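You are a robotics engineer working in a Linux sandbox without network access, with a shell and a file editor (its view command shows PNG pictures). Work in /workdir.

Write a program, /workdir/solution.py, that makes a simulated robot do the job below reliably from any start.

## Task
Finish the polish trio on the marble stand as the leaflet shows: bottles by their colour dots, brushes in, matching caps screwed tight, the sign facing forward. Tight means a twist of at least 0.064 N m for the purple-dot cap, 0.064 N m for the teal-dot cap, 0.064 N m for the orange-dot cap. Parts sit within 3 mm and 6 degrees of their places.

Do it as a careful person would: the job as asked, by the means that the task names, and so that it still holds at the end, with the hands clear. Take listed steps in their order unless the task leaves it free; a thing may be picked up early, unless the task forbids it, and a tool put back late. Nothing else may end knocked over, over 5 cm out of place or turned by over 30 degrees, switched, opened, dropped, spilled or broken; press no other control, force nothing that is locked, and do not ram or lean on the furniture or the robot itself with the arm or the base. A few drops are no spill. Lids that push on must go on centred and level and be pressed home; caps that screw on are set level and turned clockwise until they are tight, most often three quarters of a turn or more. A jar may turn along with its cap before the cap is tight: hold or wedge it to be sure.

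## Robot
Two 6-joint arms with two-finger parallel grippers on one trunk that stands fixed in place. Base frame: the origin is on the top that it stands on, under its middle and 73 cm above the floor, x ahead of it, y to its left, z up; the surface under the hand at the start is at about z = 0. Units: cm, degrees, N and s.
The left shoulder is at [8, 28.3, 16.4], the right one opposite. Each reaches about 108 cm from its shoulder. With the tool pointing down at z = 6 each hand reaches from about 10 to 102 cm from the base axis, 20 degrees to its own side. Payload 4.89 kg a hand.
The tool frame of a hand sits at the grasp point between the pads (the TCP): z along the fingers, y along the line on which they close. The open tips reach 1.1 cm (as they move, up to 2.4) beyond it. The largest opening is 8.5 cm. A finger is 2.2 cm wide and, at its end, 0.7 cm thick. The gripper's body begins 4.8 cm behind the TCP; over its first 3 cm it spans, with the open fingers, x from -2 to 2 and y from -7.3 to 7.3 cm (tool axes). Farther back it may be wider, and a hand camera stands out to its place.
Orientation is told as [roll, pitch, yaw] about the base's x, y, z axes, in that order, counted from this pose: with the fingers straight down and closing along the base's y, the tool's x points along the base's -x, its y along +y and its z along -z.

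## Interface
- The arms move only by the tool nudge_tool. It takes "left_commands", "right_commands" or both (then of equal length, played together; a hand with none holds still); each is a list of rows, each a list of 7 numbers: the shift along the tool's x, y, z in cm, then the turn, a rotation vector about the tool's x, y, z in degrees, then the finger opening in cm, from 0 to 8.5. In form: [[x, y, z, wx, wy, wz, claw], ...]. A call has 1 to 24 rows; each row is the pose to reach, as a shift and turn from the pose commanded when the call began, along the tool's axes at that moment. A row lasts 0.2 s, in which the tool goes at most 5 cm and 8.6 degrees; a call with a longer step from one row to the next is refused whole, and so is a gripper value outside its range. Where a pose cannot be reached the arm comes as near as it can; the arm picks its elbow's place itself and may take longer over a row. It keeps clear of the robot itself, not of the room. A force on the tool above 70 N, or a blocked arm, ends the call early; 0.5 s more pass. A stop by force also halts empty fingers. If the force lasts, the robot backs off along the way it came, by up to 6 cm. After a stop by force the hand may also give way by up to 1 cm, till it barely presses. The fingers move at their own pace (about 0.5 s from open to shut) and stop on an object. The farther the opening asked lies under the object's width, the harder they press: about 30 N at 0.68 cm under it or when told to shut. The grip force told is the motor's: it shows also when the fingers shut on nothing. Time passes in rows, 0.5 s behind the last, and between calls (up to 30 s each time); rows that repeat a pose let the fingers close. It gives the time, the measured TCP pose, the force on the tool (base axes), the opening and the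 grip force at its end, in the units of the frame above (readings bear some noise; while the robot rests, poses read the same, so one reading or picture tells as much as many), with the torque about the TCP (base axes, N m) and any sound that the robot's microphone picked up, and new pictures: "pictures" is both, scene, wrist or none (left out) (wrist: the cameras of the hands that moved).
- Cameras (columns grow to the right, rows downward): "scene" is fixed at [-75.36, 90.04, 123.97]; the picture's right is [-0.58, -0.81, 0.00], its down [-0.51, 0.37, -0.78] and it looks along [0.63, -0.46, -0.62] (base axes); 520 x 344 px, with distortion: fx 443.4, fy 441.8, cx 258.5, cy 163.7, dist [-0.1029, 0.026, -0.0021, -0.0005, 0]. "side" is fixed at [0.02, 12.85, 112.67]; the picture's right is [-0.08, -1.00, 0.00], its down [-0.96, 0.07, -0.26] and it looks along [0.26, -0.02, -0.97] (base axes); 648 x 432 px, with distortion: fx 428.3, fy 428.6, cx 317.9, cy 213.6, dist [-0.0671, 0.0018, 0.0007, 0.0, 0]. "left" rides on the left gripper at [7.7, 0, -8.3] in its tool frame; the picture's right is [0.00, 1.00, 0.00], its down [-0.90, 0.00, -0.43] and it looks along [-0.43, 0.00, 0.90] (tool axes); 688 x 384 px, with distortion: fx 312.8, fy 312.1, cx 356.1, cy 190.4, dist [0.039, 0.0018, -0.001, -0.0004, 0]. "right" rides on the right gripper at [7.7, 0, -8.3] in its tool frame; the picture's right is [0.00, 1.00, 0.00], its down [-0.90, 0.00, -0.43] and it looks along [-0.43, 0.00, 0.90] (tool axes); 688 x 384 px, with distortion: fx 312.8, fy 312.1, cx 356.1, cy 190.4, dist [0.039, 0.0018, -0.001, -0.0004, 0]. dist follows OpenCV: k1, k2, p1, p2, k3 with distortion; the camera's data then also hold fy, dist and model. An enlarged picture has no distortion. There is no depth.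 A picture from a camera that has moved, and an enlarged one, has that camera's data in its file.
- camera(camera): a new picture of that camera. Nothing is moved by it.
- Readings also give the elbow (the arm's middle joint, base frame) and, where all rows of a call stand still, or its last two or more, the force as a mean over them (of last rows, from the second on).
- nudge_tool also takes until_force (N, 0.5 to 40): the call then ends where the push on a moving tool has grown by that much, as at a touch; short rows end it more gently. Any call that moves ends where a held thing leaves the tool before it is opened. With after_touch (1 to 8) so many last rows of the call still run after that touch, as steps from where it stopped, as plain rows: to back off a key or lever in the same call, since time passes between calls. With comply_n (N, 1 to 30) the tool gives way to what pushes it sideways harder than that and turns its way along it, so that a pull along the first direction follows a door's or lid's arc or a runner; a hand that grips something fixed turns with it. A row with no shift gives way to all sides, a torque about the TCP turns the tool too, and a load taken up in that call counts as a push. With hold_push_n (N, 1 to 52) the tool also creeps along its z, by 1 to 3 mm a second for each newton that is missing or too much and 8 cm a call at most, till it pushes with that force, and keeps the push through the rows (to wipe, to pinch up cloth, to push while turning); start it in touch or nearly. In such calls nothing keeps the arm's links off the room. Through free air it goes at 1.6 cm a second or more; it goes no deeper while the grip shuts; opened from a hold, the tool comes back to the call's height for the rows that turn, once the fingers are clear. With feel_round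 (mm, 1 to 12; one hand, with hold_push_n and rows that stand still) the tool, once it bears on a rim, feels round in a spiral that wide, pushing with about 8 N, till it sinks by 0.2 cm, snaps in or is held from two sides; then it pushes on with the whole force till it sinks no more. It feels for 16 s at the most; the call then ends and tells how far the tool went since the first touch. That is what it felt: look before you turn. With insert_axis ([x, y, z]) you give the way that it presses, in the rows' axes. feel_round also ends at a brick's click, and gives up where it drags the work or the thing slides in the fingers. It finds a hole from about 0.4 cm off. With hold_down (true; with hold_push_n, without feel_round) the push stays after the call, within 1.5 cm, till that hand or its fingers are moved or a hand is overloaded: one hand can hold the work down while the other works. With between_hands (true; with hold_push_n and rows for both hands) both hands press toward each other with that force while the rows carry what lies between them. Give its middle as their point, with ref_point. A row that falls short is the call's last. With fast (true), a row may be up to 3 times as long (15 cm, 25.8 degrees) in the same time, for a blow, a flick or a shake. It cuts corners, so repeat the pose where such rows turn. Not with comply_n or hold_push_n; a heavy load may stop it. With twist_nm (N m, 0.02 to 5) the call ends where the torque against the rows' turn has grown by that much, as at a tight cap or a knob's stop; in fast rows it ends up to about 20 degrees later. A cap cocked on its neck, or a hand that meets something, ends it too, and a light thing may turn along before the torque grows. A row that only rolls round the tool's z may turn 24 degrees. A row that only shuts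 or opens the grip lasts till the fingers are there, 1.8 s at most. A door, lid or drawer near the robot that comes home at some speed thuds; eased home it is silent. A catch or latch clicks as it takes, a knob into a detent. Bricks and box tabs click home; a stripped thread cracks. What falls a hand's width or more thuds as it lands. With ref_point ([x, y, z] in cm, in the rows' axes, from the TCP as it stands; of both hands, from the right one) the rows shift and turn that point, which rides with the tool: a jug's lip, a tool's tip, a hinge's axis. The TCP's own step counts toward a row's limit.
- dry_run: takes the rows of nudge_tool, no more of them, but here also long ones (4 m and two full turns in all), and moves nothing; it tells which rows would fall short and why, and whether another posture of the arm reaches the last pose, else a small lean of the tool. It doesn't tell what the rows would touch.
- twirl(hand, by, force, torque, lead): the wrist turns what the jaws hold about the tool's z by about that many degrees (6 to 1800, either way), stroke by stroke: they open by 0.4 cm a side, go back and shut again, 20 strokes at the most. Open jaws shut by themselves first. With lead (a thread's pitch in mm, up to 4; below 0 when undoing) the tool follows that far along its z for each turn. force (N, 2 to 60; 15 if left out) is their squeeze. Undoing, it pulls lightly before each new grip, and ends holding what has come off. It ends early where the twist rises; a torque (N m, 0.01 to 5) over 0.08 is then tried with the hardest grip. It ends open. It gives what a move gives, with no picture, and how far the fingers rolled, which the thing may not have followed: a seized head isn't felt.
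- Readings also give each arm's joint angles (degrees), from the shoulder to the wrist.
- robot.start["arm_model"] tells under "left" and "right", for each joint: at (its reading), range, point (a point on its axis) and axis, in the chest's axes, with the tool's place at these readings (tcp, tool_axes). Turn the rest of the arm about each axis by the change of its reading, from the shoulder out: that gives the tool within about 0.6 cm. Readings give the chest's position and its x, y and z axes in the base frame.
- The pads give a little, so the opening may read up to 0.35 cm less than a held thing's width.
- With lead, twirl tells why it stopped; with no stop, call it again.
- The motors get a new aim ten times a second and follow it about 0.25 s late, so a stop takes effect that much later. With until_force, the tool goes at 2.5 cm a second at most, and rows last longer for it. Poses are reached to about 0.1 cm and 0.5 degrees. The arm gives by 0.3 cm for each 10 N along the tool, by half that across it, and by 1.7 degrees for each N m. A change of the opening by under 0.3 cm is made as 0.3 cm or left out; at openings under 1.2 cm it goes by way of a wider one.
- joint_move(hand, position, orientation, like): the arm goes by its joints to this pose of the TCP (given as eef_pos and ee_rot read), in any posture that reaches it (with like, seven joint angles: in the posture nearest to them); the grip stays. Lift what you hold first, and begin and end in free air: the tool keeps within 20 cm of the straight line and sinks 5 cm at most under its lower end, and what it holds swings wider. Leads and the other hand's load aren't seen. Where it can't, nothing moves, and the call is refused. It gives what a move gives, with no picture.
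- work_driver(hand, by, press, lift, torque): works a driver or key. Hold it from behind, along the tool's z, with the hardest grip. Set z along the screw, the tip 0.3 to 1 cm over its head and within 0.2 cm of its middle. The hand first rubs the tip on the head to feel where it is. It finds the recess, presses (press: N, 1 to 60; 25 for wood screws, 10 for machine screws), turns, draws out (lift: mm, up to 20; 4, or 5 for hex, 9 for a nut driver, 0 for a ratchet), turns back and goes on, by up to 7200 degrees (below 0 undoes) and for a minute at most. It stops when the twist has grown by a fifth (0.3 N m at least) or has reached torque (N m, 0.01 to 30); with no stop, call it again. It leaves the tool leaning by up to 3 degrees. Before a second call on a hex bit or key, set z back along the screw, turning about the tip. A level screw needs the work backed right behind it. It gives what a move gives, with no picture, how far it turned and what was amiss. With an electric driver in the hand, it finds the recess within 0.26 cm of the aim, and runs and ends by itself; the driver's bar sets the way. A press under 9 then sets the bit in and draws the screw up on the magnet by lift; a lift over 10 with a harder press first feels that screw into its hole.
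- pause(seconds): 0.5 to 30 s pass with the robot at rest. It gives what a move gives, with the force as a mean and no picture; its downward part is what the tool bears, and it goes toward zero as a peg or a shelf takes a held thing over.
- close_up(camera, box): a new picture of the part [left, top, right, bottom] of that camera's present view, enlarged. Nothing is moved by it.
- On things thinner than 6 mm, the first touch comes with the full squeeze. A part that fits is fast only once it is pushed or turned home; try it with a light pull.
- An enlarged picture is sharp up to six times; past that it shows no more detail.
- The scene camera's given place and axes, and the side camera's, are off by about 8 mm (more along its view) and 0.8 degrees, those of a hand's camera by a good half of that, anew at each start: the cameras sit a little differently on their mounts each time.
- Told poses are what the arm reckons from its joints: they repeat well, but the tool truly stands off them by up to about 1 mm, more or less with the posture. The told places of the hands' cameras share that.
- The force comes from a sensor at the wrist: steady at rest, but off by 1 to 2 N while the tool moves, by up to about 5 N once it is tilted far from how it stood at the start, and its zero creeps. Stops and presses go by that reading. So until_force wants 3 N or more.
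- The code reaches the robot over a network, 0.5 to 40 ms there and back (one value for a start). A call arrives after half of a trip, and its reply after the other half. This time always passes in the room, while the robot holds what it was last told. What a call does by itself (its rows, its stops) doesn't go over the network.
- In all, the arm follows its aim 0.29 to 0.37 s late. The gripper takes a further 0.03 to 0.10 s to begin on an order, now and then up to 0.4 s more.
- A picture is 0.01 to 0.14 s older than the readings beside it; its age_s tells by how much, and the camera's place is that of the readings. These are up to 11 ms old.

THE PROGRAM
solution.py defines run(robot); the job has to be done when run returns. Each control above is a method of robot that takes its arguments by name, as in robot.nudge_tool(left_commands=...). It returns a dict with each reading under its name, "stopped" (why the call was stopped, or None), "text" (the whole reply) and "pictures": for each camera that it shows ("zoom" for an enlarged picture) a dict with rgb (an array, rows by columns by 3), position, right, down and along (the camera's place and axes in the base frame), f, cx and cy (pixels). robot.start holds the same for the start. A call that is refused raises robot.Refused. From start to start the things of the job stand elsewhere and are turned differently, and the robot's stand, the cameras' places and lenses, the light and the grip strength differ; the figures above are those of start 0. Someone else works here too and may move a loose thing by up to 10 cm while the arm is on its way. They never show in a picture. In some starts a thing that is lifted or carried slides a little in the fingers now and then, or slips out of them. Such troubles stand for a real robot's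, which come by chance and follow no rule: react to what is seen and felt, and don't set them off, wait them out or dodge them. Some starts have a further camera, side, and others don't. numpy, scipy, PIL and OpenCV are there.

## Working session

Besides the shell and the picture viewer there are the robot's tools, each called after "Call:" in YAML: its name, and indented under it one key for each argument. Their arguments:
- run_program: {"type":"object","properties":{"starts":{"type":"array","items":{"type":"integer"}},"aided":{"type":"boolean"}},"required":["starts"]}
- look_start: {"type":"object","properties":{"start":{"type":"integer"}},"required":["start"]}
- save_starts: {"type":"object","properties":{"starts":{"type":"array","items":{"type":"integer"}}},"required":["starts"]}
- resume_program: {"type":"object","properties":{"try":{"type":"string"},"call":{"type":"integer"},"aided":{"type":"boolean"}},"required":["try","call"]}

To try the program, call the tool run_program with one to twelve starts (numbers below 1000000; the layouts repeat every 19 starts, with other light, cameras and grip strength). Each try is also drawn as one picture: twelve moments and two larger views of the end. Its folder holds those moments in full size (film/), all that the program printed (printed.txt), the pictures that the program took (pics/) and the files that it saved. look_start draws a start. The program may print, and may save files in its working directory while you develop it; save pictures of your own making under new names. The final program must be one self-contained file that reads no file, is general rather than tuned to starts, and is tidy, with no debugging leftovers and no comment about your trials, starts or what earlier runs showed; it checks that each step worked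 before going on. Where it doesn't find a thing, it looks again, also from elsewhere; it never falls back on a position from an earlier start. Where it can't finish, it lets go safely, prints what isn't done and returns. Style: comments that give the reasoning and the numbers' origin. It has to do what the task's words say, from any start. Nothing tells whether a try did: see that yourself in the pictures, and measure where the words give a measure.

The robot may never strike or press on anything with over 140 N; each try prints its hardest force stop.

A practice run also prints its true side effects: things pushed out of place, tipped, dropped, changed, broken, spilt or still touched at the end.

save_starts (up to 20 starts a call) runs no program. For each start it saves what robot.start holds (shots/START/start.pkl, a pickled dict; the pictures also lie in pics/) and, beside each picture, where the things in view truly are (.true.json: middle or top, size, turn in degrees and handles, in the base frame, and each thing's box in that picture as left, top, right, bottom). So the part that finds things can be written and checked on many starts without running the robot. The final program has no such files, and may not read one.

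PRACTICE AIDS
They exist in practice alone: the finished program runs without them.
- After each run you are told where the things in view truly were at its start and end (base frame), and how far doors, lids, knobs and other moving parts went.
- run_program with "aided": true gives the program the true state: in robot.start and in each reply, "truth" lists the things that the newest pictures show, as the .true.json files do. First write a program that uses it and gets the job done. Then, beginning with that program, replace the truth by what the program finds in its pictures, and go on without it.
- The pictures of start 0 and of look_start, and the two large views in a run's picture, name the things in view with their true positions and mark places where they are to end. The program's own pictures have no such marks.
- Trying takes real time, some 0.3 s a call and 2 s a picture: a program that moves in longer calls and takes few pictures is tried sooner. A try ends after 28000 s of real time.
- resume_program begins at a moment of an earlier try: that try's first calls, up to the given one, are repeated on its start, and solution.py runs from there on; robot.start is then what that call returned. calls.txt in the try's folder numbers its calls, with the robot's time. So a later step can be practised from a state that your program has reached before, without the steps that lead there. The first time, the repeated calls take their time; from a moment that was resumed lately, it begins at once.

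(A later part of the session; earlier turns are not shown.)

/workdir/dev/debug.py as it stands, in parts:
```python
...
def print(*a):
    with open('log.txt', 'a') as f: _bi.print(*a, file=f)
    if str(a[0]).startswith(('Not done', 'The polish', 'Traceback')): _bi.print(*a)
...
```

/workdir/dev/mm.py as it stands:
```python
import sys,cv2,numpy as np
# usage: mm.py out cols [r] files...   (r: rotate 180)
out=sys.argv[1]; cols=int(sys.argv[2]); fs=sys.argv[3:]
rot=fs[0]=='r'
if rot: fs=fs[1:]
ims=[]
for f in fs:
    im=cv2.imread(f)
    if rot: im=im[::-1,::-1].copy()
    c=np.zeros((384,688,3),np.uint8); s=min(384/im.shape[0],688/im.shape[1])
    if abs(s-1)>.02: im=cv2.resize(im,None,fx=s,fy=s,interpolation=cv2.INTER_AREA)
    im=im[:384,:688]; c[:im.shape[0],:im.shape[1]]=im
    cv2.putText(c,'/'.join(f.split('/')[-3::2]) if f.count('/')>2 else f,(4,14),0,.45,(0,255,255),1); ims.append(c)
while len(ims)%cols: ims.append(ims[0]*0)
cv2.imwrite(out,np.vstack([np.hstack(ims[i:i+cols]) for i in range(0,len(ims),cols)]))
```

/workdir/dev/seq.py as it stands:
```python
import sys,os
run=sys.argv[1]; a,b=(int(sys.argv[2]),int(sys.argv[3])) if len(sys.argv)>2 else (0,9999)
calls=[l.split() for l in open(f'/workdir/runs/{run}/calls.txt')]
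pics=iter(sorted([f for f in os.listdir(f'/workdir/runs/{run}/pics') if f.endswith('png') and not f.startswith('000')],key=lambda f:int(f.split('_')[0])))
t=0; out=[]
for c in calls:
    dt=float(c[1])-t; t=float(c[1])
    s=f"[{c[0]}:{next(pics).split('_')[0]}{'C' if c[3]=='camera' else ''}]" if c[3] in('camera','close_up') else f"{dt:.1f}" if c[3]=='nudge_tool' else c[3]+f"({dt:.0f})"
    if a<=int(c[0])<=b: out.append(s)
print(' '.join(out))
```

```bash
cd /workdir && cmp solution.py dev/v4_clean.py && cmp solution.py runs/037_start1045/solution.py && echo "solution.py is the tested build"
for s in 1045 1048 1052 1058; do echo == $s; python3 dev/seq.py 037_start$s | python3 -c "
import sys
t=sys.stdin.read().split()
i=[k for k,x in enumerate(t) if x.startswith('twirl')]
print(len(i),'twirls;',' '.join(t[max(0,i[0]-45):i[0]+1]))"; done; ls runs/037_start1045/film
```

```text
solution.py is the tested build
== 1045
3 twirls; 13.4 [245:286] 3.1 [247:289] 3.3 [249:291] 3.2 [251:293] 11.5 3.2 [254:296] 5.6 1.2 3.8 2.5 2.5 0.8 5.5 5.4 2.1 1.3 1.8 2.3 [267:310] 3.1 [269:312] 5.4 [271:315] 6.7 4.9 [274:318] 2.7 2.2 [277:321] 5.5 0.9 0.8 0.8 1.9 4.1 2.3 2.4 5.5 1.4 4.9 twirl(46)
== 1048
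3 twirls; 3.3 [229:270] 3.2 [231:272] 10.8 2.1 [234:276] 5.5 0.9 0.8 0.9 1.3 3.9 2.7 2.5 0.9 0.8 0.9 5.5 5.5 2.2 1.3 1.9 1.6 [252:295] 3.3 [254:297] 2.7 [256:299] 8.2 5.1 [259:303] 2.9 2.1 [262:306] 5.6 1.9 3.9 2.3 2.3 0.8 0.9 0.9 5.5 2.3 twirl(47)
== 1052
3 twirls; 3.3 [264:308] 5.3 [266:310] 17.8 1.0 5.9 3.4 [271:316] 5.4 0.9 0.8 0.8 2.1 3.8 4.7 5.4 1.3 0.8 0.8 0.8 2.5 1.2 2.0 2.0 [288:334] 3.0 [290:336] 5.3 [292:338] 6.2 [294:340] 3.0 5.5 [297:343] 5.5 1.8 4.1 1.6 2.4 0.9 0.8 0.8 5.5 2.1 twirl(45)
== 1058
3 twirls; 1.1 6.9 3.5 [312:359] 5.6 0.8 0.9 0.9 1.3 0.9 1.2 3.9 5.4 5.5 1.0 0.9 0.9 0.9 2.6 1.3 1.9 1.5 [331:379] 3.2 [333:381] 5.3 [335:384] 6.3 [337:386] 3.0 2.1 [340:389] 5.5 0.9 0.9 0.9 1.2 4.3 1.9 2.5 0.9 0.9 0.9 5.4 2.7 twirl(38)
00_0s.png
01_37s.png
02_81s.png
03_143s.png
04_212s.png
05_298s.png
06_441s.png
07_615s.png
08_834s.png
09_1065s.png
10_1260s.png
11_1412s.png
```

```bash
cd /workdir && R=runs/037_start; python3 dev/mm.py /tmp/m.png 2 ${R}1045/pics/318_zoom.png ${R}1048/pics/303_zoom.png ${R}1052/pics/340_zoom.png ${R}1058/pics/386_zoom.png
```

```text
(no output)
```

View /tmp/m.png

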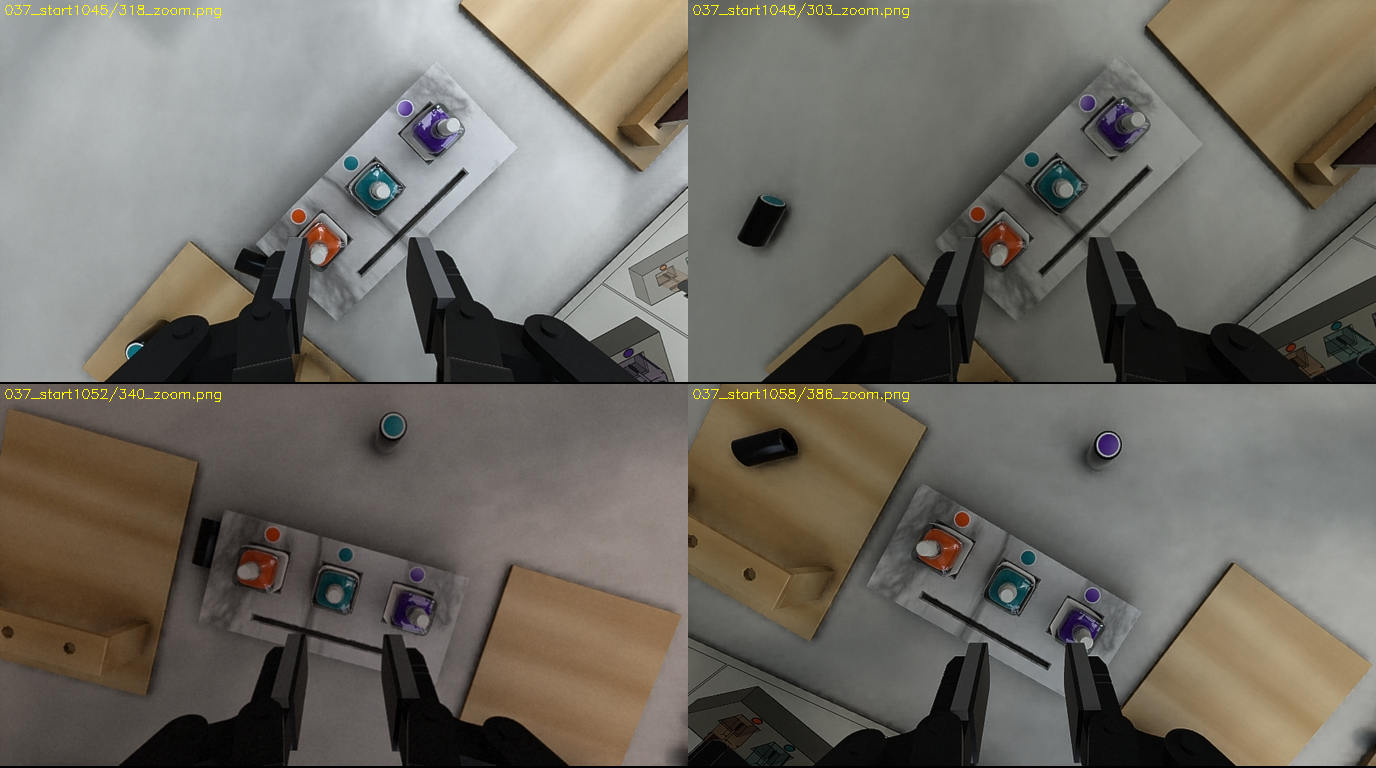

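View /workdir/runs/037_start1056/film.png

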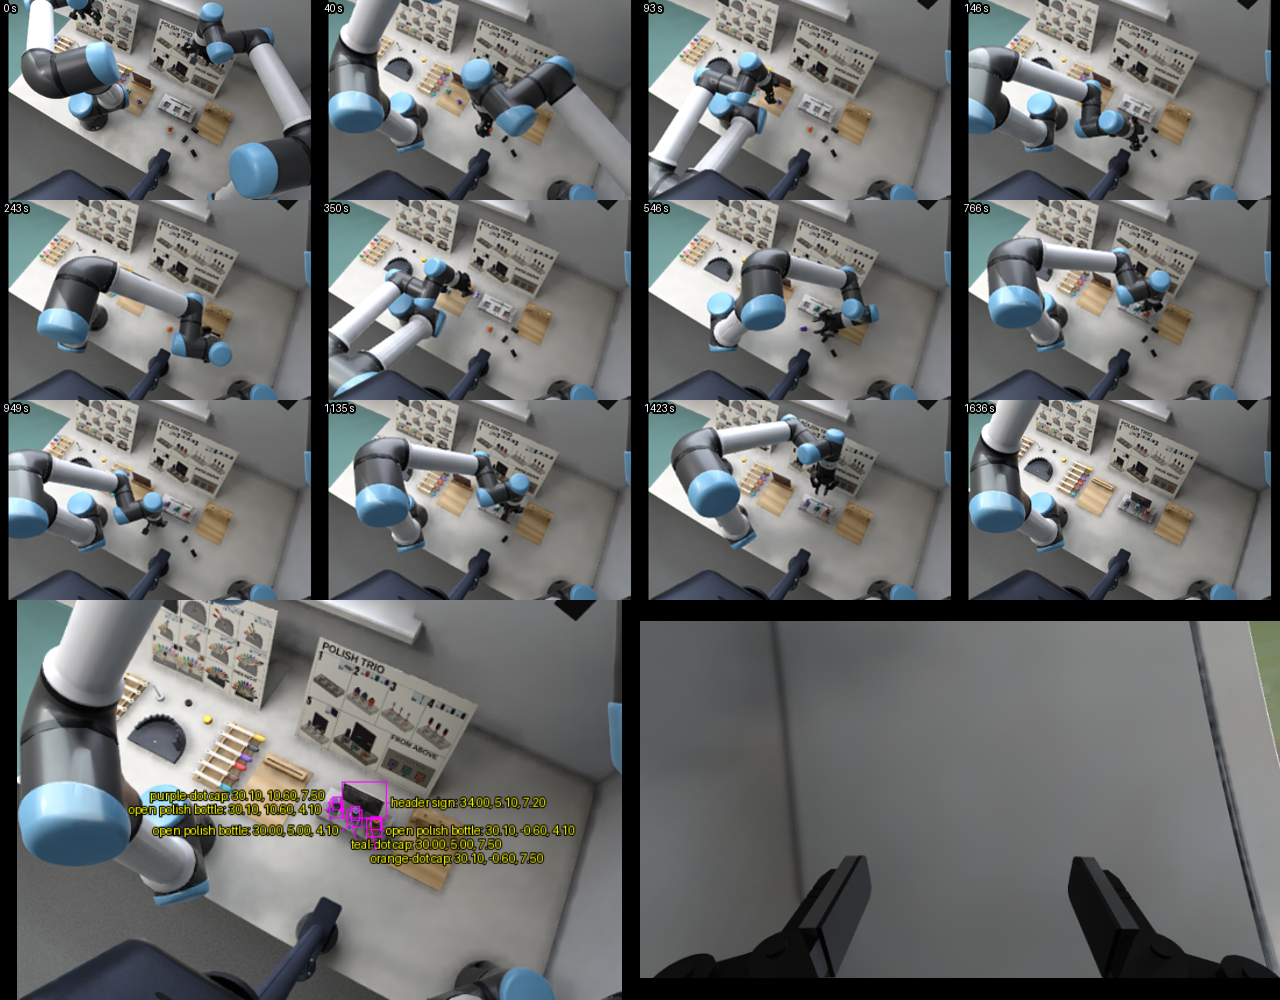

